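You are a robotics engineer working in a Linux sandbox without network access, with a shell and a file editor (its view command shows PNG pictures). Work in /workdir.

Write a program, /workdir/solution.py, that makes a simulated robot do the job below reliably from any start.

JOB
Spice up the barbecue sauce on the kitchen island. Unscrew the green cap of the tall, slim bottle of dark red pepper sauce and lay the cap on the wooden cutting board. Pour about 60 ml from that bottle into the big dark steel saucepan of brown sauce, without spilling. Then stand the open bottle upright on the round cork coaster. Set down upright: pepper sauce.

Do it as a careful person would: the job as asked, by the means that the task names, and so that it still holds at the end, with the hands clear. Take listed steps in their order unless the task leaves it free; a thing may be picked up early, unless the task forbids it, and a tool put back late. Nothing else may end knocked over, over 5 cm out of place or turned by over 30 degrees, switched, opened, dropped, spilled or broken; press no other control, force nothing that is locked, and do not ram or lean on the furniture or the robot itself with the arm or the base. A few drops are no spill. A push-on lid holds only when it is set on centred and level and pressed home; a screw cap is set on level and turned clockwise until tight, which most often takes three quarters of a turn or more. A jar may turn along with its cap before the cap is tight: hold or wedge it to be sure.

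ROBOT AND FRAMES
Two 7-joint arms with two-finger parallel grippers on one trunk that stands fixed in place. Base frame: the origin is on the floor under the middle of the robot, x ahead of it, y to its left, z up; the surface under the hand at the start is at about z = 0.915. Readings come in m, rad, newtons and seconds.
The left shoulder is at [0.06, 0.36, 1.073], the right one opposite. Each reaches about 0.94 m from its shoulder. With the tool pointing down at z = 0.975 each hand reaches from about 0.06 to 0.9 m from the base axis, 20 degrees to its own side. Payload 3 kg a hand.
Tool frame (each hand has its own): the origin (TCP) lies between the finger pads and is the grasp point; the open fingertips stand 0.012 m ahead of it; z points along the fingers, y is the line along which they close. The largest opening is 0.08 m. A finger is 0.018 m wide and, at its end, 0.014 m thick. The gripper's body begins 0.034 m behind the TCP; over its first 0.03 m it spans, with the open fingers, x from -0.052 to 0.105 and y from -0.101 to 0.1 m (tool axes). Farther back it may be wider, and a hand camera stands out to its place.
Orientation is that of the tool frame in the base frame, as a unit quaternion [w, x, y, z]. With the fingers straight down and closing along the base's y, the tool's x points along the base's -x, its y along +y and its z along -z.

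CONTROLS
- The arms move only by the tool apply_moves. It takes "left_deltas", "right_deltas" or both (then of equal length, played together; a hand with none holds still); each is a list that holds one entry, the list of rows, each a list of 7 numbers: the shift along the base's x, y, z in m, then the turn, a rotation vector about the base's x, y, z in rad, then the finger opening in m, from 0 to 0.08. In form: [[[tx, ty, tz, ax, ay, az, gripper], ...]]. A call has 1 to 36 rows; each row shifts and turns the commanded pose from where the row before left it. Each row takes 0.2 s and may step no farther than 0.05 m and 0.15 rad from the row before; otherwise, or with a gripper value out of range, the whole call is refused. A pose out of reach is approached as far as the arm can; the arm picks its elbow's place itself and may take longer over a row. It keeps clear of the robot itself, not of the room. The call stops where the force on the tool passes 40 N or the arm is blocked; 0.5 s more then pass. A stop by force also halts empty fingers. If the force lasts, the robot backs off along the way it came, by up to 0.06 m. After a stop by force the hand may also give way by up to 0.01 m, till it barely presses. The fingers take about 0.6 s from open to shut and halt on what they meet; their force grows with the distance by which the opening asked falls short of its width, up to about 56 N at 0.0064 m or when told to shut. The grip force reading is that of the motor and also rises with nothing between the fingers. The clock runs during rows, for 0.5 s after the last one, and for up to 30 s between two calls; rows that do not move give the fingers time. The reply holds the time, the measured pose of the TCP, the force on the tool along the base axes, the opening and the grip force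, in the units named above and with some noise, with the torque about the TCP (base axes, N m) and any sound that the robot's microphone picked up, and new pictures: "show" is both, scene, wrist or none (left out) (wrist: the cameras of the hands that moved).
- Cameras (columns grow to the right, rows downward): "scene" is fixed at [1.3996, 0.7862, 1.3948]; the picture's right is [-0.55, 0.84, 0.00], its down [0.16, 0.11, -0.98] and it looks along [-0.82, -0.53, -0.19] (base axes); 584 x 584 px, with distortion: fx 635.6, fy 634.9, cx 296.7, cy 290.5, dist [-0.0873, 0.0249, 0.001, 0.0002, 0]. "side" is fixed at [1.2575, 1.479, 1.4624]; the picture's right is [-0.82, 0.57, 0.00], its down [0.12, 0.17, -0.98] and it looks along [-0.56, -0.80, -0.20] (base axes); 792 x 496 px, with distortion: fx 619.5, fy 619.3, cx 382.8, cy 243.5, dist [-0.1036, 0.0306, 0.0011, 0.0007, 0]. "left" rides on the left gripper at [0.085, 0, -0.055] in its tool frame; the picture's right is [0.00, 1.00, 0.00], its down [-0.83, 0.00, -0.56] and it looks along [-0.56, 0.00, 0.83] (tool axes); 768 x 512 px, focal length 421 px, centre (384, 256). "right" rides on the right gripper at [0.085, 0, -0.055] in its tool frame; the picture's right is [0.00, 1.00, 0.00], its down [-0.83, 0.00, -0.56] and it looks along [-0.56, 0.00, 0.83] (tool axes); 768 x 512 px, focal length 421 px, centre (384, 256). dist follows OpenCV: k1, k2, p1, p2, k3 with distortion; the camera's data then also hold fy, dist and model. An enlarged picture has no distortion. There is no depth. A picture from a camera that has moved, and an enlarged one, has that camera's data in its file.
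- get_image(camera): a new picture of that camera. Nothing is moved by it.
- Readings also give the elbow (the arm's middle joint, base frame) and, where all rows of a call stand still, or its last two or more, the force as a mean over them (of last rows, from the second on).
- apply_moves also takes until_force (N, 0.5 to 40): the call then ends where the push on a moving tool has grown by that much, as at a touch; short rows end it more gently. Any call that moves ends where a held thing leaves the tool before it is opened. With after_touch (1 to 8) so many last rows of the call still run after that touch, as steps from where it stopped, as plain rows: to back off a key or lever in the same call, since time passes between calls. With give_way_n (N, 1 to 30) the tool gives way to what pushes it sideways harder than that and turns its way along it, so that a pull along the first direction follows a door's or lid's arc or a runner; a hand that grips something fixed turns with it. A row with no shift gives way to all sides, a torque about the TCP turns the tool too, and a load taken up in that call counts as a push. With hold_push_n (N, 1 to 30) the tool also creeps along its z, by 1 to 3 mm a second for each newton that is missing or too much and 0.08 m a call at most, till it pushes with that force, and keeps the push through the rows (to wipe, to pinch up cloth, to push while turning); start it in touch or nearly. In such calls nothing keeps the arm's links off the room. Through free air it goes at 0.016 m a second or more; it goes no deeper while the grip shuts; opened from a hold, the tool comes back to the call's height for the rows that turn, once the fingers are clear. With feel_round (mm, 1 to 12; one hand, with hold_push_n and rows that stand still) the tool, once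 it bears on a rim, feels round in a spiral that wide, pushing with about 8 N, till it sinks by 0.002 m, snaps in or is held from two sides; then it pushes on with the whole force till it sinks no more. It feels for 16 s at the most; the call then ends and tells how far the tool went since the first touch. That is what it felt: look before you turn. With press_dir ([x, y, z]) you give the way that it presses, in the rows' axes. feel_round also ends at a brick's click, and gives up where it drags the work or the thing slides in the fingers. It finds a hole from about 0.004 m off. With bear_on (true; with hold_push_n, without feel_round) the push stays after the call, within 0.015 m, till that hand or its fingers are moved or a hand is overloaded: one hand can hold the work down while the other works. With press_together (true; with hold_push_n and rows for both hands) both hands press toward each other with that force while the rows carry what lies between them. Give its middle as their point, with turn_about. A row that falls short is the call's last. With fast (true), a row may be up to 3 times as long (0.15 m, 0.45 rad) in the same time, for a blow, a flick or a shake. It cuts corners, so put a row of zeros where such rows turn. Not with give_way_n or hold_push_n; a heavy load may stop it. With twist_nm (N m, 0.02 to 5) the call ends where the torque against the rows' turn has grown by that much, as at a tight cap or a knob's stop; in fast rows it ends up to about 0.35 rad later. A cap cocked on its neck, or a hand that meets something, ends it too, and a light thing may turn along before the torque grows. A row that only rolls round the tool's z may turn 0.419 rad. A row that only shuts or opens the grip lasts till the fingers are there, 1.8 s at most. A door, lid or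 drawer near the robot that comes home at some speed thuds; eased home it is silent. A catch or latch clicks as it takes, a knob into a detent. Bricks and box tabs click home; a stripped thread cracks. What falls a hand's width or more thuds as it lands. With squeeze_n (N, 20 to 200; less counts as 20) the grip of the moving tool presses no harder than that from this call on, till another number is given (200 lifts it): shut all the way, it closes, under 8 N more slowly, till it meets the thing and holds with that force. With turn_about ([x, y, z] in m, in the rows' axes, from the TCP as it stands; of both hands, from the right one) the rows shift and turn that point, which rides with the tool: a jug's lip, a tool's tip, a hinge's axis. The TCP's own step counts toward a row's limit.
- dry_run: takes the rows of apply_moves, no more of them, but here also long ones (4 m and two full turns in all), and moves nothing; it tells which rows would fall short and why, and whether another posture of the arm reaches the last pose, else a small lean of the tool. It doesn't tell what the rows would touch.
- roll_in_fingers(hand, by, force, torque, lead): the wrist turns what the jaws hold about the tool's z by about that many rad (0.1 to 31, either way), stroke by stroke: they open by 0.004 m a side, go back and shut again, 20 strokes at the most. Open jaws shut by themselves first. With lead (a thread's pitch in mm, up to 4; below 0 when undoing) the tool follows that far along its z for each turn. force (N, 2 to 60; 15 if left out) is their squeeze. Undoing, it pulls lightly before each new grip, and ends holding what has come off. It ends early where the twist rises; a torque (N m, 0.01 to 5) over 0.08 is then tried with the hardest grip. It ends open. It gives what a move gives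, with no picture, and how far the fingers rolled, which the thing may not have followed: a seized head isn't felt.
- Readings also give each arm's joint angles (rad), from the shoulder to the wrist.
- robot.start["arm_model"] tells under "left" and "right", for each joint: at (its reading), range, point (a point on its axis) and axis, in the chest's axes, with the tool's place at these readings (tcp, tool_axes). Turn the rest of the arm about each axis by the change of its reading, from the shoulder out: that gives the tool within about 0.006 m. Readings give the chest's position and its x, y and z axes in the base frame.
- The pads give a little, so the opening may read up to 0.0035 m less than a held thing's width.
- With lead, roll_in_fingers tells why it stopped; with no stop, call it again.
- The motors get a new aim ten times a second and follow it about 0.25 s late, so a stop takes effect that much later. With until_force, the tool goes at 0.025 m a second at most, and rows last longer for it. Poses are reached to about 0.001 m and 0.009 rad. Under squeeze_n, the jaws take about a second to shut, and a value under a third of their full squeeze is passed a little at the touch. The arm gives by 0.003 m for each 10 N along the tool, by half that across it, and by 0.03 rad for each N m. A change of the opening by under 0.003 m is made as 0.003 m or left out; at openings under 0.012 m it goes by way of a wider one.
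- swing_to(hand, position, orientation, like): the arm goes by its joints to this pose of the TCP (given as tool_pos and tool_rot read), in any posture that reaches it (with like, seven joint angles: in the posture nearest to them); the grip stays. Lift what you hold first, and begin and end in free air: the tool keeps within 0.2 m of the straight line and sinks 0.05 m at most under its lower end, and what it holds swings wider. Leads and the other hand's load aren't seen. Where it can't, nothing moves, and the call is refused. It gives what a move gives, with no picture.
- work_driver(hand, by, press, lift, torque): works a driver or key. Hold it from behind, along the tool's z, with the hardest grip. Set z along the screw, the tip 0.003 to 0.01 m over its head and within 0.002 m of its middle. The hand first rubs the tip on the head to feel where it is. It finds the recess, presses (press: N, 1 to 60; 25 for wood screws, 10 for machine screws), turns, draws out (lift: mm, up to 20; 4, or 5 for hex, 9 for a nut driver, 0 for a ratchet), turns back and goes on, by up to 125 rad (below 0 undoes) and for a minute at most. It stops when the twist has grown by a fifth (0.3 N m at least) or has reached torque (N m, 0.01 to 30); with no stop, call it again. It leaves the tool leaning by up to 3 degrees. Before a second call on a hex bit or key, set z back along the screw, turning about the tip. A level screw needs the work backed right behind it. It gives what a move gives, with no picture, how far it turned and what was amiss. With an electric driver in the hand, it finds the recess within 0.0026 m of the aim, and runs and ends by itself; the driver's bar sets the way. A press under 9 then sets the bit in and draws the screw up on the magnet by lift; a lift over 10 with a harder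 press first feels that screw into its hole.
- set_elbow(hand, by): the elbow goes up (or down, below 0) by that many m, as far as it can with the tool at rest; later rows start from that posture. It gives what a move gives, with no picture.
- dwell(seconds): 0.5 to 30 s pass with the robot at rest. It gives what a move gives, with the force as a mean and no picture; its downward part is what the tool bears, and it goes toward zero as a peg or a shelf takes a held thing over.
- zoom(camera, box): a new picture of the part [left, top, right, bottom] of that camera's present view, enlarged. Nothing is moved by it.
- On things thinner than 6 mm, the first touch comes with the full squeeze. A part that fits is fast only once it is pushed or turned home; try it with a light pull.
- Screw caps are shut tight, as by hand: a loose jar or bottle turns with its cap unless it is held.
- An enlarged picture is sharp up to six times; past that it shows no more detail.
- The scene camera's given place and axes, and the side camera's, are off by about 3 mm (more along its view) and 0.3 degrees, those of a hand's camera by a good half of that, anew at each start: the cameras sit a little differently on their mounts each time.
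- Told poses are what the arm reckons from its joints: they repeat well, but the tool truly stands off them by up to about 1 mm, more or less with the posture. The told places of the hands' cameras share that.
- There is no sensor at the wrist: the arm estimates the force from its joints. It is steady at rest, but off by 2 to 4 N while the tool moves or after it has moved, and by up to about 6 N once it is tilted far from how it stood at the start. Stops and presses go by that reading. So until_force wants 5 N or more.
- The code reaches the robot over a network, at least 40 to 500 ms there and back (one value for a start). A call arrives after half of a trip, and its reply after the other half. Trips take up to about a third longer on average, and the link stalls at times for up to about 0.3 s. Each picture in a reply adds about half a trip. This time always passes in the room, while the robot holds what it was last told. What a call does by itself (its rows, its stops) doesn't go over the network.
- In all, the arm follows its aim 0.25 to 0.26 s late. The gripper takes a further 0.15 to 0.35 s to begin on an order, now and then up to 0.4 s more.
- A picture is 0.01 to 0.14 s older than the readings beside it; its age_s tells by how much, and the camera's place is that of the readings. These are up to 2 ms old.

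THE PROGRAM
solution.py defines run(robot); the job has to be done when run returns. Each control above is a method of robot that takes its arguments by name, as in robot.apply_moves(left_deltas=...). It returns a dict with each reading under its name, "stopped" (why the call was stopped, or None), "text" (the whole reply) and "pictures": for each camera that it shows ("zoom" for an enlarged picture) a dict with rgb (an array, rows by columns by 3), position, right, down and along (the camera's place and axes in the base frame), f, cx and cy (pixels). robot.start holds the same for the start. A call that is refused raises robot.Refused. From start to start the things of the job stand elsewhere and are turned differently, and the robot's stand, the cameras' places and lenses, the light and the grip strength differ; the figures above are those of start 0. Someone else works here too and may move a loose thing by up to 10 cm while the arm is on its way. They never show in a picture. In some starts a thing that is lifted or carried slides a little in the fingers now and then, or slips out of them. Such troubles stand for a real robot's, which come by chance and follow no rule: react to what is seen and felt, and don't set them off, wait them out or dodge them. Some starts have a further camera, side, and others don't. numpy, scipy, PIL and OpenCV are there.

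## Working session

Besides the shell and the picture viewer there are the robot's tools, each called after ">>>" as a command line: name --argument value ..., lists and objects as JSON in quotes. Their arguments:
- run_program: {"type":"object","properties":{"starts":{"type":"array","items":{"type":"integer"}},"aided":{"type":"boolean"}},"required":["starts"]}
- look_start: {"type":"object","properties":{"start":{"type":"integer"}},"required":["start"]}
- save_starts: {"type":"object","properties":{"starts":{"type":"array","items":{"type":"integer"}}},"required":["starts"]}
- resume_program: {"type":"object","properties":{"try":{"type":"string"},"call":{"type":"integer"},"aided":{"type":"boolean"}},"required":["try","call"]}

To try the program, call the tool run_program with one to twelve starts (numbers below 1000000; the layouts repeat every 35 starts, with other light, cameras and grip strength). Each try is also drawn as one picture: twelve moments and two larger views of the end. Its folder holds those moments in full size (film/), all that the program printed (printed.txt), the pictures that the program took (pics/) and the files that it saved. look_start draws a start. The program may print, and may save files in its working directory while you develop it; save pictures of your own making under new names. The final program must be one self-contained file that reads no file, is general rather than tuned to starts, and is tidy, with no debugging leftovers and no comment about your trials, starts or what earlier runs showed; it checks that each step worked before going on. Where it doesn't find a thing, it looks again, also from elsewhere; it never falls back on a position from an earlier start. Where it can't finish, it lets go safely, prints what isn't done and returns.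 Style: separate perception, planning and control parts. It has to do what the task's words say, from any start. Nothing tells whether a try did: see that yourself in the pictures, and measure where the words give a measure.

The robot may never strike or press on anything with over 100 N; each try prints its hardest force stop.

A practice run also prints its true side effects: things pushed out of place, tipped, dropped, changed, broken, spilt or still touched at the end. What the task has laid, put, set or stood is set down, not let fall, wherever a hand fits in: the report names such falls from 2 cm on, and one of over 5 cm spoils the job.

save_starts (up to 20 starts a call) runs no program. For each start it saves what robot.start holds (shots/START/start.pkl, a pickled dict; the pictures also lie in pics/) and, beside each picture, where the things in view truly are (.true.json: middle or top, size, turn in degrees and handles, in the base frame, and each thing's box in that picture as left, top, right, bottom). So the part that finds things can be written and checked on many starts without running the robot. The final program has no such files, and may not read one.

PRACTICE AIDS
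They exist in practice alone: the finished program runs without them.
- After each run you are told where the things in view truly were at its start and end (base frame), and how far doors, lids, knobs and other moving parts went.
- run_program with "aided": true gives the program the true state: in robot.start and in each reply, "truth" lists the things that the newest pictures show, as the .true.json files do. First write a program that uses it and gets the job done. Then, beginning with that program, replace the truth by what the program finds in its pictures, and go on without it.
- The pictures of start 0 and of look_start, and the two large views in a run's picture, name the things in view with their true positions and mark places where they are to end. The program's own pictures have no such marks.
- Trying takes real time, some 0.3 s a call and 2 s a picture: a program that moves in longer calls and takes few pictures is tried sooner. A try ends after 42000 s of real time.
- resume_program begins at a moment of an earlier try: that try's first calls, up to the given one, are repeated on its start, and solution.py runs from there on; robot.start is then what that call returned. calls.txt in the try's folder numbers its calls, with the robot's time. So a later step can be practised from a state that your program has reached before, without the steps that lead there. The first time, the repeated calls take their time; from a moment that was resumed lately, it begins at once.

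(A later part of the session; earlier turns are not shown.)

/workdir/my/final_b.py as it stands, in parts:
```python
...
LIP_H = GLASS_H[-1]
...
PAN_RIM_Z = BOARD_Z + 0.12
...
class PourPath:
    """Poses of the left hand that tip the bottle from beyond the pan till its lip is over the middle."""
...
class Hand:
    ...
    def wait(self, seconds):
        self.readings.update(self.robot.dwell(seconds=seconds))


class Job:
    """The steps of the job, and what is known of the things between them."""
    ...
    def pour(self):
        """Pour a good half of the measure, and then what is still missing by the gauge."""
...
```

```bash
cd /workdir && cat src/d_act.py
```

```text
# ======================================================================================
# Control
# ======================================================================================

OPEN = 0.08
ATTEMPTS = 5
OPEN_FINGER_SIDES = np.array([[0.0105, -0.052, -0.016], [0.0105, 0.052, -0.016]])

Sighting = namedtuple("Sighting", "view foot")


class Stuck(Exception):
    """A step of the job can't be done."""


class Hand:
    """One arm with its gripper and camera. It keeps track of the pose that it was last told."""

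    def __init__(self, robot, side, readings):
        self.robot, self.side, self.readings = robot, side, readings
        self.aim = self.pose
        self.opening = OPEN
        self.gains = 1.0

    @property
    def pose(self):
        w, x, y, z = self.readings[f"{self.side}_tool_rot"]
        return Pose(np.array(self.readings[f"{self.side}_tool_pos"]), Rotation.from_quat([x, y, z, w]).as_matrix())

    @property
    def wrist_angle(self):
        return np.degrees(self.readings[f"{self.side}_joint angles"][6])

    @property
    def is_loaded(self):
        return self.opening == 0 and self.readings[f"{self.side}_width"] > 0.01

    def holds(self, radius):
        """Whether the shut fingers stand as far apart as a round thing of this radius is wide."""
        return self.opening == 0 and -0.004 < self.readings[f"{self.side}_width"] - 2 * radius < 0.003

    def look(self):
        return View(self.robot.get_image(camera=self.side)["pictures"][self.side], self.gains)

    def balance_camera(self):
        place, axes = self.pose
        self.gains *= white_balance(self.look(), place + OPEN_FINGER_SIDES @ axes.T)

    def play(self, rows, **options):
        """Run rows; tell whether all of them ran."""
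        for first in range(0, len(rows), 36):
            deltas = {f"{self.side}_deltas": [rows[first:first + 36]]}
            self.readings.update(self.robot.apply_moves(**deltas, **options))
            if self.readings["stopped"] or "out of reach" in self.readings["text"]:
                self.aim = self.pose
                return False
        return True

    def move(self, *poses, pace=0.03, spin=7.0, **options):
        """Go through the poses in straight lines; tell whether the hand got to the last."""
        rows = []
        for pose in poses:
            rows += rows_between(self.aim, pose, self.opening, pace, spin)
            self.aim = pose
        return self.play(rows, **options)

    def go(self, *poses, **options):
        if not self.move(*poses, **options):
            raise Stuck(f"the {self.side} arm didn't get where it was sent ({self.readings['stopped']})")

    def at(self, z):
        """The present aim at another height."""
        return Pose(at_height(self.aim.place, z), self.aim.axes)

    def back(self, distance):
        """The present aim, drawn back along the fingers."""
        return Pose(self.aim.place - distance * self.aim.axes[:, 2], self.aim.axes)

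    def touch_down(self, z, leeway):
        """Sink till the held thing stands; tell whether it does, with the hand at z or within the leeway over it."""
        for _ in range(ATTEMPTS):
            before = self.pose.place[2]
            if self.move(self.at(z - 0.012), pace=0.003, until_force=5):
                return False
            if self.pose.place[2] < z + 0.004 or before - self.pose.place[2] < 0.002:
                return self.pose.place[2] < z + leeway
        return False

    def grip(self, opening):
        self.opening = opening
        self.play([[0, 0, 0, 0, 0, 0, opening]])

    def unscrew(self):
        """Turn what the fingers hold anticlockwise; tell whether it came off."""
        self.readings.update(self.robot.roll_in_fingers(hand=self.side, by=-12, force=40, torque=2, lead=-3))
        self.aim = self.pose
        return "come off" in (self.readings["stopped"] or "")

    def wait(self, seconds):
        self.readings.update(self.robot.dwell(seconds=seconds))


class Job:
    """The steps of the job, and what is known of the things between them."""

    def __init__(self, robot):
        readings = dict(robot.start)
        self.left, self.right = Hand(robot, "left", readings), Hand(robot, "right", readings)
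        self.home = self.coaster = self.board = self.pan = None
        self.left_grip_h = BODY_GRIP_H
        self.cap_is_off = False

    @staticmethod
    def search(hand, poses, finder, name):
        """Look from one pose after the other till the finder finds its thing."""
        for pose in poses:
            hand.move(pose, pace=0.02)
            found = finder(hand.look())
            if found is not None:
                return found
        raise Stuck(f"the {name} wasn't found")

    def survey(self):
        left, right = self.left, self.right
        left.balance_camera()
        right.balance_camera()
        self.board = self.search(left, survey_poses("left"), find_board, "cutting board")
        views = view_poses("left", self.board.middle, 0, TRAVEL_Z, 0.5)
        self.board = self.search(left, views, find_board, "cutting board")
        self.pan = self.search(left, views + survey_poses("left"), find_pan, "saucepan")
        self.coaster = self.search(right, survey_poses("right"), find_coaster, "coaster")
        left.go(Pose(np.array([0.46, 0.28, 1.36]), pointing_down(70)),
                Pose(np.array([0.47, 0.20, 1.30]), pointing_level(HANDOVER_HEADING)))

    def grip_from_above(self, foot, body, grip_h, radius, hovers, axes):
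        """Come down on a green top with the right hand, aiming anew from each hover, and grip it."""
        right = self.right
        for hover in hovers:
            right.go(Pose(foot + (grip_h + hover) * UP, axes))
            seen = find_green(right.look(), body, foot[2])
            if seen is None or flat_distance(seen, foot) > 0.015:
                return False
            foot = seen
        if not right.move(Pose(foot + grip_h * UP, axes), until_force=8):
            return False
        seen = find_green(right.look(), body, foot[2])
        if seen is not None and flat_distance(seen, foot) > 0.008:
            return False
        right.grip(0)
        return right.holds(radius)

    def lift_bottle(self):
        right = self.right
        for _ in range(ATTEMPTS):
            self.home = self.search(right, survey_poses("right"),
                                    lambda view: find_green(view, CAPPED_TOP, COUNTER_Z), "pepper sauce")
            if self.grip_from_above(self.home, CAPPED_TOP, CARRY_GRIP_H, CAP_R, (0.11, 0.055), pointing_down()):
                if right.move(right.at(1.28), pace=0.015) and right.holds(CAP_R):
                    return
            right.grip(OPEN)
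            right.go(right.at(1.28))
        raise Stuck("the bottle couldn't be picked up")

    def pass_to_left(self):
        left, right = self.left, self.right
        right.go(*way_up(right.aim), Pose(HANDOVER, pointing_down()), pace=0.02)
        if not right.holds(CAP_R):
            raise Stuck("the bottle slipped out of the fingers")
        axes = pointing_level(HANDOVER_HEADING)
        foot = HANDOVER - CARRY_GRIP_H * UP
        left.go(Pose(foot + (BODY_GRIP_H + 0.01) * UP - 0.06 * axes[:, 2], axes))
        grip = at_height(foot, self.sight_bottle(foot).foot[2] + BODY_GRIP_H)
        left.go(Pose(grip - 0.05 * axes[:, 2], axes))
        left.go(Pose(grip - 0.002 * axes[:, 2], axes), until_force=8)
        left.grip(0)
        if not left.holds(BODY_R):
            raise Stuck("the left hand didn't get hold of the bottle")
        right.grip(OPEN)

    def sight_bottle(self, expected):
        """The left hand's view of the upright bottle before it, and where its foot is."""
        for _ in range(ATTEMPTS):
            view = self.left.look()
            foot = find_foot(view, expected)
            if foot is not None:
                return Sighting(view, foot)
            self.left.wait(1)
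        raise Stuck("the bottle wasn't seen at the left hand")

    def sight_held_bottle(self):
        """The same for the bottle in the left hand; notes how far it has slid in the fingers."""
        grip = self.left.pose.place
        sighting = self.sight_bottle(grip - self.left_grip_h * UP)
        self.left_grip_h = grip[2] - sighting.foot[2]
        return sighting

    def gauge(self):
        """The volume in the upright bottle in the left hand, once the sauce has settled."""
        for _ in range(ATTEMPTS):
            self.left.wait(2)
            level = find_sauce_level(*self.sight_held_bottle())
            if level is not None:
                return volume_upright(level)
        raise Stuck("the sauce's level couldn't be read")

    def unscrew_cap(self):
        left, right = self.left, self.right
        right.go(right.at(self.sight_held_bottle().foot[2] + CAP_GRIP_H))
        wound = right.wrist_angle
        if not any(right.unscrew() for _ in range(3)):
            raise Stuck("the cap didn't come off")
        self.cap_is_off = True
        right.grip(0)
        right.go(right.back(0.035), until_force=10)
        if not right.holds(CAP_R):
            raise Stuck("the cap isn't in the fingers")
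        left.go(left.back(0.12), LEFT_ASIDE, pace=0.02)
        wound -= right.wrist_angle
        right.go(Pose(HANDOVER, turn(UP, -wound / 2) @ right.aim.axes), Pose(HANDOVER, pointing_down()))

    def board_views(self):
        return view_poses("right", self.board.middle, bearing(SHOULDER["right"], self.board.middle), 1.33, 0.54)

    def find_cap_spot(self, view):
        board, pan = find_board(view, self.board), find_pan(view, self.pan)
        if board is None or pan is None:
            return None
        self.board, self.pan = board, pan
        return choose_cap_spot(*map_bare_board(view, board), pan)

    def lay_cap(self):
        right = self.right
        standing = BOARD_Z + LOOSE_CAP_GRIP_H
        for _ in range(ATTEMPTS):
            spot = self.search(right, self.board_views(), self.find_cap_spot, "bare place on the board")
            right.go(Pose(spot + 0.17 * UP, cap_laying_axes(spot, self.pan)))
            if not right.holds(CAP_R):
                raise Stuck("the cap slipped out of the fingers")
            if room_at(*map_bare_board(right.look(), self.board), spot) > CAP_R + 0.005:
                right.go(right.at(standing + 0.022))
                if right.touch_down(standing, 0.016):
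                    break
                right.go(right.at(BOARD_Z + 0.17))
        else:
            raise Stuck("the cap couldn't be set down on the board")
        right.grip(0.055)
        right.go(right.at(BOARD_Z + 0.17))
        right.opening = OPEN
        cap = self.search(right, [right.aim, *self.board_views()],
                          lambda view: find_green(view, LOOSE_CAP, BOARD_Z), "cap")
        right.go(self.board_views()[0])
        if flat_distance(cap, spot) > 0.02:
            raise Stuck("the cap didn't stay where it was laid")

    def look_for_pan(self):
        views = view_poses("right", self.pan, bearing(SHOULDER["right"], self.pan), 1.33, 0.5)
        self.pan = self.search(self.right, views, lambda view: find_pan(view, self.pan), "saucepan")
        return PourPath(self.pan, LIP_H - self.left_grip_h)

    def pour_portion(self, tilts):
        """Tip the bottle through the tilts, once the pan is seen under its lip, and right it again."""
        left = self.left
        for _ in range(ATTEMPTS):
            path = self.look_for_pan()
            left.go(*[path.pose(tilt) for tilt in (0, 25, 50, tilts[0])], pace=0.02, spin=6)
            pan = find_pan(self.right.look(), self.pan)
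            in_place = pan is not None and flat_distance(pan, self.pan) < 0.015
            if in_place:
                left.go(*[path.pose(tilt) for tilt in tilts[1:]])
            left.go(*[path.pose(tilt) for tilt in (50, 25, 0)], pace=0.02, spin=6)
            if in_place:
                return
        raise Stuck("the saucepan wasn't seen under the bottle")

    def pour(self):
        """Pour a good half of the measure, and then what is still missing by the gauge."""
        flow = Flow()
        self.left.go(self.look_for_pan().pose(0), pace=0.02)
        full = volume = self.gauge()
        wanted = 0.6 * PORTION
        for _ in range(ATTEMPTS + 1):
            self.pour_portion(flow.tilts(volume, wanted))
            before, volume = volume, self.gauge()
            flow.learn(before, wanted, before - volume)
            wanted = PORTION - (full - volume)
            if wanted < 4:
                print(f"Poured {full - volume:.0f} ml.")
                return
        raise Stuck(f"only {full - volume:.0f} ml were poured")

    def release_left(self):
        """Open the left hand and take it off the bottle that the right holds, without dragging it along."""
        left, right = self.left, self.right
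        left_grip, right_grip = left.aim, right.aim
        left.grip(OPEN)
        for attempt in range(ATTEMPTS):
            if left.move(left.back(0.045), pace=0.005, until_force=7):
                left.go(left.back(0.105), LEFT_ASIDE)
                return
            right.aim = right.pose
            right.go(right_grip)
            left.go(left_grip, *stripping_strokes(left_grip, 0.0015 * attempt), left_grip, pace=0.005)
        left.grip(0)
        raise Stuck("the left hand didn't come off the bottle")

    def pass_to_right(self):
        left, right = self.left, self.right
        above = Pose(HANDOVER + 0.055 * UP, pointing_down(HANDOVER_HEADING + 180))
        right.go(above)
        axes = pointing_level(HANDOVER_HEADING)
        grip = Pose(HANDOVER - (NECK_GRIP_H - self.left_grip_h) * UP, axes)
        left.go(Pose(grip.place - 0.15 * axes[:, 2], axes), grip, pace=0.02)
        views = [above, Pose(above.place, pointing_down(20))]
        for _ in range(ATTEMPTS):
            foot = self.sight_held_bottle().foot
            seen = self.search(right, views, lambda view: find_green(view, OPEN_TOP, foot[2]), "bottle's neck")
            if self.grip_from_above((foot + seen) / 2, OPEN_TOP, NECK_GRIP_H, NECK_R, (), above.axes):
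                self.release_left()
                return
            right.grip(OPEN)
            right.go(right.at(above.place[2]))
        raise Stuck("the right hand didn't get hold of the neck")

    def lower_onto_coaster(self):
        """Bring the bottle down on the coaster, looking at it on the way; tell whether it stands on it."""
        right = self.right
        self.coaster = self.search(right, coaster_view_poses(self.coaster),
                                   lambda view: find_coaster(view, self.coaster), "coaster")
        axes = coaster_axes(self.coaster)
        hover = (NECK_GRIP_H + 0.04) * UP
        right.go(*way_down(self.coaster, axes), Pose(self.coaster + hover, axes), pace=0.02)
        if not right.holds(NECK_R):
            raise Stuck("the bottle slipped out of the fingers")
        seen = find_coaster_under_bottle(right.look(), self.coaster)
        if seen is None:
            return False
        self.coaster = seen
        right.go(Pose(self.coaster + hover, axes))
        return (right.touch_down(COASTER_Z + NECK_GRIP_H, 0.03)
                and find_coaster_under_bottle(right.look(), self.coaster) is not None)

    def stand_bottle(self):
        right = self.right
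        for _ in range(ATTEMPTS):
            if self.lower_onto_coaster():
                right.grip(OPEN)
                right.go(right.at(1.28))
                foot = self.search(right, [right.aim, *coaster_view_poses(self.coaster)],
                                   lambda view: find_green(view, OPEN_TOP, COASTER_Z), "standing bottle")
                if flat_distance(foot, self.coaster) < COASTER_R - BODY_R - 0.003:
                    return
                if not self.grip_from_above(foot, OPEN_TOP, NECK_GRIP_H, NECK_R, (0.055,), right.aim.axes):
                    break
            right.go(*way_up(right.aim), pace=0.02)
        raise Stuck("the bottle couldn't be stood on the coaster")

    def put_down(self, place, axes, grip_h):
        """Stand what the right hand holds on a place, by touch alone, and let go of it."""
        right = self.right
        right.go(*way_up(right.aim), *way_down(place, axes), pace=0.02)
        if not right.touch_down(place[2] + grip_h, 0.03):
            raise Stuck("no place was found to stand it on")
        right.grip(OPEN)
        right.go(right.at(1.28))

    def let_go(self):
        """Stand what the hands hold on the coaster or where the bottle stood, and open them."""
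        left, right = self.left, self.right
        left.aim, right.aim = left.pose, right.pose
        if left.is_loaded and self.cap_is_off:
            left.go(Pose(left.at(LEFT_ASIDE.place[2]).place, pointing_level(bearing((0, 0), left.aim.axes[:, 2]))))
            if right.is_loaded:
                left.go(left.back(0.03), LEFT_ASIDE, pace=0.02)
                self.put_down(self.home, pointing_down(), LOOSE_CAP_GRIP_H)
            right.grip(OPEN)
            self.pass_to_right()
        elif left.is_loaded:
            right.grip(0)
            if not right.is_loaded:
                raise Stuck("the right hand didn't get hold of the bottle")
            self.release_left()
        if right.is_loaded and self.cap_is_off:
            self.put_down(self.coaster, coaster_axes(self.coaster), NECK_GRIP_H)
        elif right.is_loaded:
            self.put_down(self.home, pointing_down(), CARRY_GRIP_H)
        left.grip(OPEN)
        right.grip(OPEN)


def run(robot):
    job = Job(robot)
    to_do = [("unscrew the cap", [job.survey, job.lift_bottle, job.pass_to_left, job.unscrew_cap]),
             ("lay the cap on the board", [job.lay_cap]),
             ("pour the sauce", [job.pour]),
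             ("stand the bottle on the coaster", [job.pass_to_right, job.stand_bottle])]
    try:
        while to_do:
            for step in to_do[0][1]:
                step()
            del to_do[0]
    except (Stuck, robot.Refused) as why:
        print(f"Stopped: {why}. Not done: {', '.join(name for name, _ in to_do)}.")
        try:
            job.let_go()
        except (Stuck, robot.Refused) as why:
            print(f"Still holding on, so as to drop nothing: {why}.")
```

```bash
cd /workdir && cat src/b_see.py
```

```text
# ======================================================================================
# Perception
# ======================================================================================

class View:
    """A hand camera's picture, its colour maps, and the way between pixels and places."""

    def __init__(self, picture, gains=1.0):
        self.eye = np.asarray(picture["position"], float)
        self.axes = np.array([picture["right"], picture["down"], picture["along"]], float)
        self.focal = picture["f"]
        self.middle = np.array([picture["cx"], picture["cy"]]) - 0.5
        self.colour = cv2.GaussianBlur(np.multiply(picture["rgb"], gains, dtype=np.float32), (0, 0), 1.0)
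        r, g, b = np.moveaxis(self.colour, 2, 0)
        total = r + g + b + 20
        self.green = np.clip((g - np.maximum(r, b)) / total / 0.06, 0, 1)
        self.red = np.clip((r - np.maximum(g, b) - 2 * np.maximum(g - b, 0)) / total / 0.2, 0, 1)
        self.pink = np.log((r + 8) / (g + 8))
        self.yellow = np.log((g + 8) / (b + 8))
        self.light = np.log(total)

    def project(self, places):
        local = (places - self.eye) @ self.axes.T
        return self.middle + self.focal * local[..., :2] / np.maximum(local[..., 2:], 1e-3)

    def on_plane(self, pixel, z):
        ray = np.append((pixel - self.middle) / self.focal, 1.0) @ self.axes
        return self.eye + ray * (z - self.eye[2]) / min(ray[2], -1e-3)

    @staticmethod
    def sample(field, pixels):
        """A colour map's values at a table of pixels; NaN outside the picture."""
        return cv2.remap(field, pixels.astype(np.float32), None, cv2.INTER_LINEAR,
                         borderMode=cv2.BORDER_CONSTANT, borderValue=(np.nan,) * 3)


def white_balance(view, whites):
    """The gains that take out a camera's colour cast, from places in a view that are white."""
    white = view.sample(cv2.blur(view.colour, (25, 25)), view.project(whites)[None]).mean((0, 1))
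    return white.mean() / white


def ring(radius, height, count=48):
    angles = np.linspace(0, 2 * np.pi, count, endpoint=False)
    return np.stack([radius * np.cos(angles), radius * np.sin(angles), np.full(count, height)], 1)


def facing(circle, way, least):
    """The points of a level circle that lie farther than a share of its radius along a way."""
    return circle[circle @ unit(at_height(way, 0)) > least * np.hypot(*circle[0, :2])]


def solid(*rings):
    """The points of a round thing, given as (radius, height) pairs."""
    return np.concatenate([ring(radius, height) for radius, height in rings])


CAPPED_TOP = solid((0.0152, 0.207), (0.0177, 0.222), (CAP_R, CAP_TOP_H - 0.001))
OPEN_TOP = solid((0.0152, 0.2075), (0.0173, 0.222), (0.0173, 0.223))
LOOSE_CAP = solid((CAP_R, 0.0), (CAP_R, CAP_HEIGHT - 0.001))
COASTER = solid((COASTER_R, 0.0), (COASTER_R, -0.004))
SLEEVE = solid((0.0180, 0.0), (0.0162, 0.006))


def outline(view, body, place, count=90):
    """Evenly spaced points of a convex body along its outline at a place, and the outward normals there."""
    pixels = view.project(place + body)
    hull = cv2.convexHull(pixels.astype(np.float32), returnPoints=False)[:, 0]
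    following = np.roll(hull, -1)
    sides = pixels[following] - pixels[hull]
    lengths = np.linalg.norm(sides, axis=1)
    ends = np.cumsum(lengths)
    along = (np.arange(count) + 0.5) / count * ends[-1]
    side = np.searchsorted(ends, along)
    rest = ((ends[side] - along) / lengths[side])[:, None]
    normals = sides[side] @ [[0, -1], [1, 0]] / lengths[side, None]
    return rest * body[hull[side]] + (1 - rest) * body[following[side]], normals


def edges_near(view, field, pixels, normals, reach, least):
    """How far along each normal a colour map falls most; NaN where it falls by too little."""
    steps = np.arange(-reach - 2, reach + 2.1, 0.5)
    probes = pixels[:, None] + steps[:, None] * normals[:, None]
    profile, colours, steps = view.sample(field, probes), view.sample(view.colour, probes), steps[4:-4]
    fall = np.nan_to_num(profile[:, :-8] - profile[:, 8:])
    change = np.nan_to_num(np.linalg.norm(colours[:, 3:-5] - colours[:, 5:-3], axis=2))
    change *= abs(steps - steps[fall.argmax(1), None]) <= 2.5
    weight = np.maximum(change - 0.7 * change.max(1, keepdims=True), 0)
    offsets = (weight * steps).sum(1) / (weight.sum(1) + 1e-9)
    return np.where(fall.max(1) > least, offsets, np.nan), np.isfinite(profile[:, len(steps) // 2 + 4])


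Fit = namedtuple("Fit", "place support")
FIXED = 3e-5


def best_of(fits):
    return max(fits, key=lambda fit: fit.support)


def fit_outline(view, field, body, start, leeway, reaches, least=0.35):
    """Shift a body till its outline lies on the edges of a colour map.

    leeway tells how far from its start it may be expected along each axis. The support is the share
    of the outline in the picture that ends on an edge.
    """
    place = start
    for reach in reaches:
        points, normals = outline(view, body, place)
        pixels = view.project(place + points)
        offsets, visible = edges_near(view, field, pixels, normals, reach, least)
        found = np.isfinite(offsets)
        if found.sum() < 10:
            return Fit(place, 0.0)
        points, normals, targets = points[found], normals[found], (pixels + offsets[:, None] * normals)[found]

        def misses(where):
            return ((view.project(where + points) - targets) * normals).sum(1)

        def costs(where):
            return np.append(reach / 3 * np.arctan(misses(where) * 3 / reach), (where - start) / leeway)

        place = least_squares(costs, place, x_scale=leeway).x
    millimetre = 0.001 * view.focal / np.linalg.norm(place + points - view.eye, axis=1)
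    return Fit(place, (abs(misses(place)) < np.maximum(1.5, 0.8 * millimetre)).sum() / max(visible.sum(), 1))


def find_green(view, body, z):
    """Where a green body stands whose heights count from z, or None."""
    mask = cv2.morphologyEx((view.green > 0.4).astype(np.uint8), cv2.MORPH_CLOSE, np.ones((7, 7)))
    fits = [Fit(None, 0.4)]
    for blob in cv2.findContours(mask, cv2.RETR_EXTERNAL, cv2.CHAIN_APPROX_SIMPLE)[0]:
        hull = cv2.moments(cv2.convexHull(blob))
        if hull["m00"] < 60:
            continue
        centre = np.array([hull["m10"], hull["m01"]]) / hull["m00"]
        start = at_height(view.on_plane(centre, z + body[:, 2].mean() + 0.003), z)
        expected = cv2.contourArea(cv2.convexHull(view.project(start + body).astype(np.float32)))
        if 0.4 * expected < hull["m00"] < 1.6 * expected:
            reach = max(round(0.25 * np.sqrt(expected)), 6)
            reaches = (reach, reach // 2, max(reach // 5, 3))
            fits.append(fit_outline(view, view.green, body, start, [0.05, 0.05, FIXED], reaches, least=0.25))
    return best_of(fits).place


def edge_score(view, field, inner, outer):
    """For each row of paired points, by how much a colour map is higher at the inner ones."""
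    fall = view.sample(field, view.project(inner)) - view.sample(field, view.project(outer))
    return np.nan_to_num(fall).mean(1)


def find_foot(view, foot):
    """The foot of an upright bottle that is expected about there, or None, from its red sleeve's lower edge."""
    centres = foot + (SLEEVE_H + np.arange(-0.04, 0.02, 0.001))[:, None] * UP
    edge = centres[:, None] + facing(ring(SLEEVE[0, 0], 0.0), view.eye - foot, 0.55)
    start = centres[edge_score(view, view.red, edge + 0.002 * UP, edge - 0.002 * UP).argmax()]
    best = best_of(fit_outline(view, view.red, SLEEVE, start + aside * view.axes[0], [0.01] * 3, (40, 20, 10, 5, 3))
                   for aside in (0.0, -0.004, 0.004))
    return best.place - SLEEVE_H * UP if best.support > 0.35 and flat_distance(best.place, foot) < 0.02 else None


def find_sauce_level(view, foot):
    """How high the sauce stands over the foot of an upright bottle, or None, from its surface's far edge."""
    levels = np.arange(0.04, SLEEVE_H - 0.005, 0.0005)
    far = facing(ring(1.0, 0.0, 96), foot - view.eye, 0.1)
    edge = foot + levels[:, None, None] * UP + bore_at(levels)[:, None, None] * far
    level = levels[edge_score(view, view.red, edge - 0.002 * UP, edge + 0.002 * UP).argmax()]
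    for reaches in ((16, 8), (6, 3)):
        surface = ring(bore_at(level), 0.0, 96)
        fit = fit_outline(view, view.red, surface, foot + level * UP, [FIXED, FIXED, 0.01], reaches)
        level = fit.place[2] - foot[2]
    return level if fit.support > 0.25 else None


class Plan:
    """A level plane in front of the robot as a view shows it, laid out as a map in x and y."""

    STEP = 0.003

    def __init__(self, view, z):
        x, y = np.meshgrid(np.arange(0.05, 1.0, self.STEP), np.arange(-0.8, 0.8, self.STEP), indexing="ij")
        self.view = view
        self.places = np.stack([x, y, np.full(x.shape, z)], 2)
        self.pixels = view.project(self.places)

    def map(self, field):
        return self.view.sample(field, self.pixels)

    def slopes(self, field, soft):
        """The way a colour map rises, as complex numbers x + iy that near 1 in size past a soft slope."""
        along_x, along_y = np.gradient(cv2.GaussianBlur(self.map(field), (0, 0), 0.7))
        slope = np.nan_to_num(along_x + 1j * along_y)
        return slope / (abs(slope) + soft)

    def lines(self, field, soft):
        """The slopes with their angles doubled, so that a rise and a fall count alike."""
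        slopes = self.slopes(field, soft)
        return slopes ** 2 / (abs(slopes) + 1e-9)

    def match(self, slopes, points, ways):
        """For each place, how well the slopes at these offsets from it agree with the ways."""
        cells = np.round(points[:, :2] / self.STEP).astype(int)
        size = abs(cells).max()
        kernel = np.zeros((2 * size + 1, 2 * size + 1), complex)
        np.add.at(kernel, tuple((size - cells).T), np.conj(ways) / len(ways))
        return fftconvolve(slopes, kernel, "same").real

    def peaks(self, score, count):
        """The best places of a score, well apart from each other."""
        score = score.copy()
        for _ in range(count):
            cell = np.unravel_index(score.argmax(), score.shape)
            yield Fit(self.places[cell], score[cell])
            score[self.distance(self.places[cell]) < 0.03] = -1

    def distance(self, place):
        return np.linalg.norm(self.places[..., :2] - place[:2], axis=2)


def inward(circle):
    return -np.exp(1j * np.arctan2(circle[:, 1], circle[:, 0]))


def middling(values):
    values = values[np.isfinite(values)]
    return np.median(values) if values.size else np.nan


def fit_coaster(view, start):
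    """The coaster's outline, fitted from a place if the near border there has the even hue of cork."""
    border = view.project(start + facing(ring(COASTER_R - 0.009, 0.0, 90), view.eye - start, 0.0))[None]
    pink, yellow = (middling(view.sample(field, border)) for field in (view.pink, view.yellow))
    cork = np.clip(1.5 - np.hypot(view.pink - pink, view.yellow - yellow) / 0.1, 0, 1)
    if 0.2 < pink < 0.55 and -0.12 < yellow - pink < 0.14 and (view.sample(cork, border) > 0.9).mean() > 0.4:
        return fit_outline(view, cork, COASTER, start, [0.01, 0.01, FIXED], (10, 6, 3))
    return Fit(start, 0.0)


def find_coaster(view, before=None):
    """The middle of the coaster's top, or None. Where it was seen before, it is sought near there."""
    plan = Plan(view, COASTER_Z)
    circle = ring(COASTER_R, 0.0, 90)
    score = plan.match(plan.slopes(view.pink + view.yellow, 0.03), circle, inward(circle))
    if before is not None:
        score *= plan.distance(before) < FARTHEST_MOVED
    best = best_of(fit_coaster(view, peak.place) for peak in plan.peaks(score, 8))
    return best.place if best.support > 0.6 else None


def find_coaster_under_bottle(view, before):
    """The middle of the half hidden coaster if it still lies about where it was seen before, else None."""
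    fit = fit_coaster(view, before)
    return fit.place if fit.support > 0.33 and flat_distance(fit.place, before) < 0.015 else None


def find_pan(view, before=None):
    """The middle of the saucepan's rim, or None: a circle of its size round olive brown sauce.

    Where it was seen before, the best such circle near that place is taken, whatever lies in it.
    """
    plan = Plan(view, PAN_RIM_Z)
    circle = ring(PAN_R, 0.0, 120)
    score = plan.match(plan.lines(view.light, 0.05), circle, inward(circle) ** 2)
    if before is not None:
        fit = next(plan.peaks(score * (plan.distance(before) < FARTHEST_MOVED), 1))
        return fit.place if fit.support > 0.38 else None
    sauce = plan.map(view.yellow - view.pink) > 0.1
    for fit in plan.peaks(score, 3):
        if fit.support > 0.55 and sauce[plan.distance(fit.place) < PAN_R].mean() > 0.25:
            return fit.place
    return None


Board = namedtuple("Board", "middle yaw support")


def find_board(view, before=None):
    """The cutting board, or None: a rectangle of its size, pinker than the counter.

    Where it was seen before, it is sought only as far from there as someone might have moved it.
    """
    plan = Plan(view, BOARD_Z)
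    slopes, lines = plan.slopes(view.pink, 0.01), plan.lines(view.light, 0.04)
    ways = np.repeat([1, 1j, -1, -1j], 60)
    edge = ways * (0.5 + 1j * np.tile(np.linspace(-0.47, 0.47, 60), 4))
    edge = edge.real * BOARD_SIZE[0] + 1j * edge.imag * BOARD_SIZE[1]
    yaws = np.arange(-90, 90, 2) if before is None else before.yaw + np.arange(-10, 11, 2)
    allowed = 1 if before is None else plan.distance(before.middle) < FARTHEST_MOVED
    best = Board(None, 0.0, 0.26)
    for yaw in yaws:
        spin = np.exp(1j * np.radians(yaw))
        points = np.stack([(edge * spin).real, (edge * spin).imag], 1)
        score = 0.25 * plan.match(slopes, points, -ways * spin) + 0.75 * plan.match(lines, points, (ways * spin) ** 2)
        fit = next(plan.peaks(score * allowed, 1))
        best = best_of([best, Board(fit.place, yaw, fit.support)])
    return None if best.middle is None else best


def map_bare_board(view, board):
    """The bare places of the board, and how far each is from its edge and from the things on it."""
    plan = Plan(view, BOARD_Z)
    local = (plan.places - board.middle) @ turn(UP, board.yaw)
    bare = (abs(local[..., :2]) < BOARD_SIZE / 2).all(2)
    light, yellow, pink = (cv2.GaussianBlur(plan.map(field), (0, 0), 0.6)
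                           for field in (view.light, view.yellow, view.pink))
    lit = bare & (light > middling(light[bare]) - 0.2)
    for values, leeway in ((light, 0.8), (yellow, 0.15), (pink, 0.15)):
        bare &= abs(values - middling(values[lit])) < leeway
    bare &= np.hypot(np.hypot(*np.gradient(light)) / 0.1, np.hypot(*np.gradient(yellow)) / 0.045) < 1
    room = cv2.distanceTransform(bare.astype(np.uint8), cv2.DIST_L2, 5) * Plan.STEP
    return plan.places[bare], room[bare]
```

```bash
cd /workdir; ls runs/028_start4144 runs/014_start32; cat runs/028_start4144/printed.txt; ls my
```

```text
# plan: right hand picks bottle by cap (top-down) -> H=(.38,-.05,1.40) -> left side grasp (psi=-110, h=.10) -> roll_in_fingers(by=-12,force=40,torque=2,lead=-3)
# -> cap on board (right) -> left pours by roll (+z tool), level measured by LEFT own camera (ellipse) -> handover back (neck, top-down right) -> coaster
# bottle: r .029 to h .138, sleeve bottom h .179 r .0183, yellow ring .207, collar .222 r .0177, neck r .0148, lip .253, cap .226-.256 r .0175
# my/lib.py = experiment lib, my/vol.py = volume model, my/tile.py out cols w files, my/ak.py = analytic IK + clutter model
# commanded pose persists between calls: track it. avoid right q7 limit (yaw -80..247 at H)
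runs/014_start32:
calls.txt
d_01_survey.pkl
d_02_survey.pkl
d_03_survey.pkl
d_04_survey.pkl
d_05_lift_bottle.pkl
d_06_lift_bottle.grip_from_above.pkl
d_07_lift_bottle.grip_from_above.pkl
d_08_lift_bottle.grip_from_above.pkl
d_09_pass_to_left.sight_bottle.pkl
d_10_unscrew_cap.sight_held_bottle.sight_bottle.pkl
d_11_lay_cap.pkl
d_12_lay_cap.pkl
d_13_lay_cap.pkl
d_14_pour.look_for_pan.pkl
d_15_pour.gauge.sight_held_bottle.sight_bottle.pkl
d_16_pour.pour_portion.look_for_pan.pkl
d_17_pour.pour_portion.pkl
d_18_pour.gauge.sight_held_bottle.sight_bottle.pkl
d_19_pour.pour_portion.look_for_pan.pkl
d_20_pour.pour_portion.pkl
d_21_pour.gauge.sight_held_bottle.sight_bottle.pkl
d_22_pour.pour_portion.look_for_pan.pkl
d_23_pour.pour_portion.pkl
d_24_pour.gauge.sight_held_bottle.sight_bottle.pkl
d_25_pass_to_right.sight_held_bottle.sight_bottle.pkl
d_26_pass_to_right.pkl
d_27_pass_to_right.grip_from_above.pkl
d_28_pass_to_right.grip_from_above.pkl
d_29_stand_bottle.lower_onto_coaster.pkl
d_30_stand_bottle.lower_onto_coaster.pkl
d_31_stand_bottle.lower_onto_coaster.pkl
d_32_stand_bottle.pkl
film.png
log.txt
printed.txt
solution.py

runs/028_start4144:
calls.txt
film
film.png
pics
printed.txt
solution.py
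Poured 59 ml.
ak.py
cast.py
cast2.py
check.py
check026.png
clean.py
clean_013.py
dview.py
e1.py
e2.py
e3.py
e4.py
e5.py
ev.py
final_a.py
final_b.py
fl.py
flow.py
flow2.py
flow3.py
flow4.py
gauges.pkl
hand2.py
keep
kin.py
lib.py
mk.sh
neck.py
probe_letgo.py
probe_release.py
rep.py
sc0.png
sc1.png
sc2.png
scan.py
scan2.py
scan3.py
sd.png
spy.py
t.png
t1.py
t10.py
t11.py
t12.py
t13.py
t14.py
t15.py
t16.py
t17.py
t18.py
t19.py
t2.py
t20.py
t21.py
t22.py
t23.py
t3.py
t30.py
t31.py
t32.py
t4.py
t5.py
t6.py
t7.py
t8.py
t9.py
t_cast669.png
t_coaster669.png
tile.py
vol.py
wid.py
```

```bash
cd /workdir && for s in 32 7250 6217 4144; do echo == $s; sed -n 38,50p runs/014_start$s/calls.txt | cut -c1-140; grep -n -i -E "board|pan" runs/014_start$s/log.txt | head -6 | cut -c1-220; done; cat my/spy.py
```

```text
== 32
38 96.9 s apply_moves
39 99.7 s apply_moves
40 100.9 s apply_moves
41 102.8 s apply_moves
42 104.0 s apply_moves
43 104.2 s get_image
44 107.4 s apply_moves
45 108.7 s apply_moves
46 108.9 s get_image
47 112.1 s apply_moves
48 114.8 s dwell
49 115.0 s get_image
50 116.0 s apply_moves
3:       find_board -> Board(middle=array([0.626, 0.397, 0.937]), yaw=0, support=0.3893680238006684)
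6:       find_board -> Board(middle=array([0.632, 0.397, 0.937]), yaw=0, support=0.4368783001385941)
9:       find_pan -> [0.635 0.448 1.057]
46:       find_board -> Board(middle=array([0.62 , 0.373, 0.937]), yaw=0, support=0.3800637373837538)
47:       find_pan -> [0.632 0.448 1.057]
60:#45  108.7 pour.look_for_pan apply r p[0.349, 0.0488, 1.3295] q[0.51, -0.44, 0.34, 1.98, 0.2, 1.15, -0.14] F[0.5, 0.1, 0.7] w0.08 g0.1 
== 7250
38 103.0 s apply_moves
39 105.8 s apply_moves
40 107.0 s apply_moves
41 109.0 s apply_moves
42 110.4 s apply_moves
43 110.7 s get_image
44 113.5 s apply_moves
45 114.8 s apply_moves
46 115.1 s get_image
47 116.7 s apply_moves
48 119.5 s dwell
49 119.8 s get_image
50 121.0 s apply_moves
3:       find_board -> Board(middle=array([0.44 , 0.349, 0.937]), yaw=0, support=0.4612013129704239)
6:       find_board -> Board(middle=array([0.44 , 0.349, 0.937]), yaw=0, support=0.5229187369039234)
9:       find_pan -> [0.437 0.4   1.057]
46:       find_board -> Board(middle=array([0.437, 0.346, 0.937]), yaw=0, support=0.33925709496969314)
47:       find_pan -> [0.437 0.403 1.057]
60:#45  114.8 pour.look_for_pan apply r p[0.2817, 0.0884, 1.3299] q[0.52, -0.47, 0.44, 1.97, 0.28, 1.17, -0.2] F[1.5, 2.0, -1.9] w0.08 g0.1 
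== 6217
38 75.9 s apply_moves
39 101.5 s roll_in_fingers
40 102.8 s apply_moves
41 105.4 s apply_moves
42 112.6 s apply_moves
43 120.4 s apply_moves
44 123.3 s apply_moves
45 123.9 s get_image
46 127.3 s apply_moves
47 127.8 s get_image
48 130.1 s apply_moves
49 133.1 s apply_moves
50 134.6 s apply_moves
3:       find_board -> Board(middle=array([0.437, 0.25 , 0.937]), yaw=0, support=0.4944367839265138)
6:       find_board -> Board(middle=array([0.437, 0.25 , 0.937]), yaw=0, support=0.5145265662697411)
9:       find_pan -> [0.434 0.298 1.057]
60:       find_board -> Board(middle=array([0.437, 0.25 , 0.937]), yaw=0, support=0.3040577652867373)
61:       find_pan -> [0.437 0.301 1.057]
74:#55  143.8 pour.look_for_pan apply r p[0.3072, 0.0737, 1.3301] q[0.48, -0.45, 0.43, 1.94, 0.26, 1.21, -0.19] F[-0.4, 0.9, -0.4] w0.0795 g0.0 
== 4144
38 95.6 s apply_moves
39 98.2 s apply_moves
40 99.4 s apply_moves
41 101.2 s apply_moves
42 102.4 s apply_moves
43 102.5 s get_image
44 104.9 s apply_moves
45 106.2 s apply_moves
46 106.3 s get_image
47 107.9 s apply_moves
48 110.5 s dwell
49 110.6 s get_image
50 111.6 s apply_moves
3:       find_board -> Board(middle=array([0.437, 0.298, 0.937]), yaw=0, support=0.5049969520858022)
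6:       find_board -> Board(middle=array([0.437, 0.301, 0.937]), yaw=0, support=0.5146804563303878)
9:       find_pan -> [0.434 0.349 1.057]
46:       find_board -> Board(middle=array([0.44 , 0.295, 0.937]), yaw=0, support=0.3407545196201504)
47:       find_pan -> [0.44  0.349 1.057]
60:#45  106.2 pour.look_for_pan apply r p[0.296, 0.0801, 1.33] q[0.48, -0.47, 0.45, 1.97, 0.27, 1.18, -0.2] F[-1.5, -1.6, 0.7] w0.0797 g0.1 


# ---------------- development wrapper (not part of the final program) ----------------
import pickle, inspect, time as _time, traceback
np.set_printoptions(precision=4, suppress=True, linewidth=250, legacy='1.25')
def _log(*a):
    with open('log.txt', 'a') as f: print(*a, file=f)
def _caller():
    names = [f.function for f in inspect.stack()[2:9]]
    steps = [n for n in names if n in Job.__dict__ and n not in ('search', '__init__')]
    return '.'.join(steps[::-1]) or names[0]
class _Spy:
    def __init__(s, robot):
        s.r = robot; s.start = {k: v for k, v in robot.start.items() if k != 'truth'}; s.Refused = robot.Refused
        s.T = {}; s.st = dict(robot.start); s.n = 0; s.calls = 0; s.see(robot.start)
    def see(s, r):
        for t in r.get('truth', []):
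            n = t['name']
            if n == 'lid': n = 'cap' if t['size'][2] == .03 else 'lid'
            old = s.T.get(n)
            if old and n in ('cork coaster', 'steel saucepan', 'wooden cutting board', 'tomato', 'wooden spoon', 'whiskey bottle', 'glass measuring jug', 'cookbook', 'pig-shaped vase') and np.abs(np.array(old['centre']) - t['centre']).max() > .003: _log('!!! MOVED', n, old['centre'], t['centre'])
            s.T[n] = t
    def pose(s, h):
        w, x, y, z = s.st[h + '_tool_rot']; return np.array(s.st[h + '_tool_pos']), Rotation.from_quat([x, y, z, w]).as_matrix()
    def __getattr__(s, name):
        def call(**k):
            r = getattr(s.r, name)(**k); s.see(r); s.calls += 1; who = _caller()
            if name == 'get_image':
                c = k['camera']; p = dict(r['pictures'][c]); p['rgb'] = cv2.imencode('.png', p['rgb'])[1]; s.n += 1
                seen = [t['name'] for t in r.get('truth', [])]
                pickle.dump(dict(pic=p, cam=c, T=dict(s.T), seen=seen, pose={h: s.pose(h) for h in ('left', 'right')}, width={h: s.st[h + '_width'] for h in ('left', 'right')}), open(f'd_{s.n:02d}_{who}.pkl', 'wb'))
                b = s.T.get('pepper sauce bottle'); extra = ''
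                if b and 'pepper sauce bottle' in seen:
                    pp, R = s.pose(c); extra = f"bottle {b['centre']} tilt {b.get('tilt')} inhand {np.round((np.array(b['centre']) - pp) @ R * 1e3)}"
                if 'cap' in s.T and 'lid' in seen: pp, R = s.pose(c); extra += f" cap {np.round((np.array(s.T['cap']['centre']) - pp) @ R * 1e3)} t{s.T['cap'].get('tilt')}"
                _log(f'   #{s.calls} pic{s.n} {c} {who}', extra)
            else:
                s.st.update(r); st = s.st
                h = k.get('hand') or ('right' if 'right_deltas' in k else 'left')
                heard = [l for l in st['text'].split('\n') if 'sound' in l or 'heard' in l or 'micro' in l or 'rolled' in l or 'strokes' in l or 'short' in l]
                _log(f"#{s.calls} {st['time_s']:6.1f} {who} {name[:5]} {h[0]} p{st[h + '_tool_pos']} q{np.round(st[h + '_joint angles'], 2).tolist()} F{st[h + '_ft_force']} w{st[h + '_width']} g{st[h + '_finger_force']} {st['stopped'] or ''}", *heard)
            return {k: v for k, v in r.items() if k != 'truth'}
        return call
def _wrap(name, owner=None):
    f = getattr(owner, name) if owner else globals()[name]
    def g(*a, **k):
        r = f(*a, **k); _log('      ', name, '->', r if name != 'tilts' else (a[1:], a[0].lag, max(r))); return r
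    setattr(owner, name, g) if owner else globals().__setitem__(name, g)
for _n in [n for n in list(globals()) if n.startswith(('find_', 'choose_', 'room_at'))]: _wrap(_n)
_wrap('gauge', Job); _wrap('tilts', Flow)
_run = run
def run(robot):
    try:
        spy = _Spy(robot); _run(spy)
        for c in ('right', 'left', 'scene'): spy.see(robot.get_image(camera=c))
        T = spy.T; b, c, k, bd = (T.get(n) for n in ('pepper sauce bottle', 'cork coaster', 'cap', 'wooden cutting board'))
        _log('END bottle-coaster', np.round((np.array(b['centre']) - c['centre']) * 1e3), 'tilt', b['tilt'], 'cap-board', np.round((np.array(k['centre']) - bd['centre']) * 1e3), 'tilt', k['tilt'])
    except Exception: _log(traceback.format_exc()); raise
```

```bash
cd /workdir && tail -20 runs/028_start4144/solution.py; cat runs/028_start4144/calls.txt | cut -c1-160 | tail -40; ls runs/028_start4144/pics
```

```text
        while to_do:
            for step in to_do[0][1]:
                step()
            del to_do[0]
    except (Stuck, robot.Refused) as why:
        print(f"Stopped: {why}. Not done: {', '.join(name for name, _ in to_do)}.")
        try:
            job.let_go()
        except (Stuck, robot.Refused) as why:
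            print(f"Still holding on, so as to drop nothing: {why}.")


def run(robot):
    global find_pan
    job = Job(robot); job.left.opening = 0
    job.pan = np.array([0.66, 0.45, PAN_RIM_Z])
    find_pan = lambda view, before=None: before
    job.look_for_pan = lambda: PourPath(job.pan, LIP_H - job.left_grip_h)
    job.pour()
    job.left.wait(3)
21 39.3 s apply_moves
22 39.4 s get_image
23 40.4 s apply_moves
24 42.9 s apply_moves
25 44.6 s apply_moves
26 46.0 s apply_moves
27 46.2 s get_image
28 47.2 s apply_moves
29 71.2 s roll_in_fingers
30 72.0 s apply_moves
31 74.0 s apply_moves
32 80.8 s apply_moves
33 88.2 s apply_moves
34 90.8 s apply_moves
35 91.0 s get_image
36 93.8 s apply_moves
37 93.8 s get_image
38 95.6 s apply_moves
39 98.2 s apply_moves
40 99.4 s apply_moves
41 101.2 s apply_moves
42 102.4 s apply_moves
43 102.5 s get_image
44 104.9 s apply_moves
45 108.1 s apply_moves
46 110.7 s dwell
47 110.8 s get_image
48 114.7 s apply_moves
49 114.8 s get_image
50 121.5 s apply_moves
51 124.9 s apply_moves
52 127.5 s dwell
53 127.6 s get_image
54 131.3 s apply_moves
55 131.4 s get_image
56 138.1 s apply_moves
57 141.6 s apply_moves
58 144.2 s dwell
59 144.3 s get_image
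60 148.1 s dwell
061_left.json
061_left.png
063_right.json
063_right.png
068_left.json
068_left.png
071_right.json
071_right.png
076_left.json
076_left.png
```

```bash
cd /workdir && cat > my/mkprobe.sh <<'EOF'
#!/bin/bash
cd /workdir; cp my/final_b.py solution.py; cat >> solution.py <<EOP


def run(robot):
    global find_pan, volume_upright
    job = Job(robot); job.left.opening = 0
    job.pan = np.array([$1, $2, PAN_RIM_Z])
    find_pan = lambda view, before=None: before
    vu = volume_upright
    def volume_upright(level):
        print('level', round(level, 4), round(vu(level), 1)); return vu(level)
    job.look_for_pan = lambda: PourPath(job.pan, LIP_H - job.left_grip_h)
    job.pour()
    job.left.wait(3)
EOP
EOF
chmod +x my/mkprobe.sh; my/mkprobe.sh 0.66 0.50
for d in runs/01[0-4]_start*; do [ -f $d/log.txt ] && echo $d $(grep -m1 "gauge ->" $d/log.txt | cut -c1-25) $(grep -m1 "find_board" $d/log.txt | cut -c22-70) $(grep -m1 "pour.look_for_pan apply" $d/log.txt | cut -c1-5); done
```

```text
runs/010_start0 gauge -> 337.37822 Board(middle=array([0.434, 0.298, 0.937]), yaw=0,
runs/010_start1 gauge -> 355.18861 Board(middle=array([0.674, 0.349, 0.937]), yaw=0,
runs/010_start2 gauge -> 281.95031 Board(middle=array([0.434, 0.304, 0.937]), yaw=0,
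runs/010_start4 Board(middle=array([0.434, 0.301, 0.937]), yaw=0,
runs/010_start5 gauge -> 278.96504 Board(middle=array([0.431, 0.352, 0.937]), yaw=0,
runs/010_start6 gauge -> 349.55890 Board(middle=array([0.434, 0.352, 0.937]), yaw=0,
runs/011_start0 gauge -> 337.80532 Board(middle=array([0.431, 0.295, 0.937]), yaw=0, #45
runs/011_start10 gauge -> 312.63556 Board(middle=array([0.488, 0.346, 0.937]), yaw=0, #45
runs/011_start11 gauge -> 314.57739 Board(middle=array([0.437, 0.298, 0.937]), yaw=0, #45
runs/011_start12 gauge -> 354.70310 Board(middle=array([0.437, 0.352, 0.937]), yaw=0, #47
runs/011_start4 gauge -> 336.27450 Board(middle=array([0.431, 0.301, 0.937]), yaw=0, #45
runs/011_start7 gauge -> 314.23429 Board(middle=array([0.485, 0.349, 0.937]), yaw=0, #45
runs/011_start8 Board(middle=array([0.584, 0.25 , 0.937]), yaw=0,
runs/011_start9 gauge -> 309.42084 Board(middle=array([0.437, 0.349, 0.937]), yaw=0, #45
runs/012_start13 gauge -> 363.07154 Board(middle=array([0.485, 0.253, 0.937]), yaw=0, #45
runs/012_start14 gauge -> 349.90335 Board(middle=array([0.431, 0.295, 0.937]), yaw=0, #45
runs/012_start15 gauge -> 303.12441 Board(middle=array([0.437, 0.298, 0.937]), yaw=0, #45
runs/012_start16 Board(middle=array([0.434, 0.298, 0.937]), yaw=0,
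runs/012_start17 Board(middle=array([0.434, 0.304, 0.937]), yaw=0,
runs/012_start18 gauge -> 265.31619 Board(middle=array([0.443, 0.301, 0.937]), yaw=0, #45
runs/012_start19 gauge -> 321.06435 Board(middle=array([0.488, 0.301, 0.937]), yaw=0, #45
runs/012_start20 gauge -> 333.82900 Board(middle=array([0.437, 0.301, 0.937]), yaw=0, #45
runs/012_start21 gauge -> 346.59626 Board(middle=array([0.431, 0.349, 0.937]), yaw=0, #49
runs/012_start8 gauge -> 351.70706 Board(middle=array([0.584, 0.25 , 0.937]), yaw=0, #45
runs/013_start16 gauge -> 334.84963 Board(middle=array([0.434, 0.298, 0.937]), yaw=0, #45
runs/013_start17 gauge -> 339.85160 Board(middle=array([0.434, 0.304, 0.937]), yaw=0, #45
runs/013_start18 gauge -> 263.08633 Board(middle=array([0.443, 0.301, 0.937]), yaw=0, #45
runs/013_start19 gauge -> 318.50469 Board(middle=array([0.488, 0.301, 0.937]), yaw=0, #45
runs/013_start23 gauge -> 270.58935 Board(middle=array([0.437, 0.298, 0.937]), yaw=0, #45
runs/013_start24 gauge -> 290.62603 Board(middle=array([0.437, 0.301, 0.937]), yaw=0, #45
runs/013_start25 gauge -> 345.28001 Board(middle=array([0.437, 0.298, 0.937]), yaw=0, #46
runs/013_start26 gauge -> 357.31281 Board(middle=array([0.488, 0.301, 0.937]), yaw=0, #45
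runs/013_start27 gauge -> 266.94676 Board(middle=array([0.437, 0.301, 0.937]), yaw=0, #45
runs/013_start28 gauge -> 291.21434 Board(middle=array([0.488, 0.352, 0.937]), yaw=0, #45
runs/013_start29 gauge -> 344.32889 Board(middle=array([0.437, 0.301, 0.937]), yaw=0, #45
runs/013_start31 gauge -> 344.77762 Board(middle=array([0.437, 0.352, 0.937]), yaw=0, #45
runs/014_start1036 gauge -> 358.02266 Board(middle=array([0.437, 0.352, 0.937]), yaw=0, #45
runs/014_start2071 gauge -> 350.30345 Board(middle=array([0.428, 0.349, 0.937]), yaw=0, #45
runs/014_start3108 gauge -> 289.10213 Board(middle=array([0.488, 0.346, 0.937]), yaw=0, #45
runs/014_start32 gauge -> 261.12539 Board(middle=array([0.626, 0.397, 0.937]), yaw=0, #45
runs/014_start33 gauge -> 280.75640 Board(middle=array([0.437, 0.301, 0.937]), yaw=0, #45
runs/014_start34 gauge -> 299.50117 Board(middle=array([0.581, 0.349, 0.937]), yaw=0, #45
runs/014_start4144 gauge -> 354.89207 Board(middle=array([0.437, 0.298, 0.937]), yaw=0, #45
runs/014_start5180 gauge -> 316.33184 Board(middle=array([0.44 , 0.301, 0.937]), yaw=0, #45
runs/014_start6217 gauge -> 290.45451 Board(middle=array([0.437, 0.25 , 0.937]), yaw=0, #55
runs/014_start7250 gauge -> 303.59340 Board(middle=array([0.44 , 0.349, 0.937]), yaw=0, #45
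```

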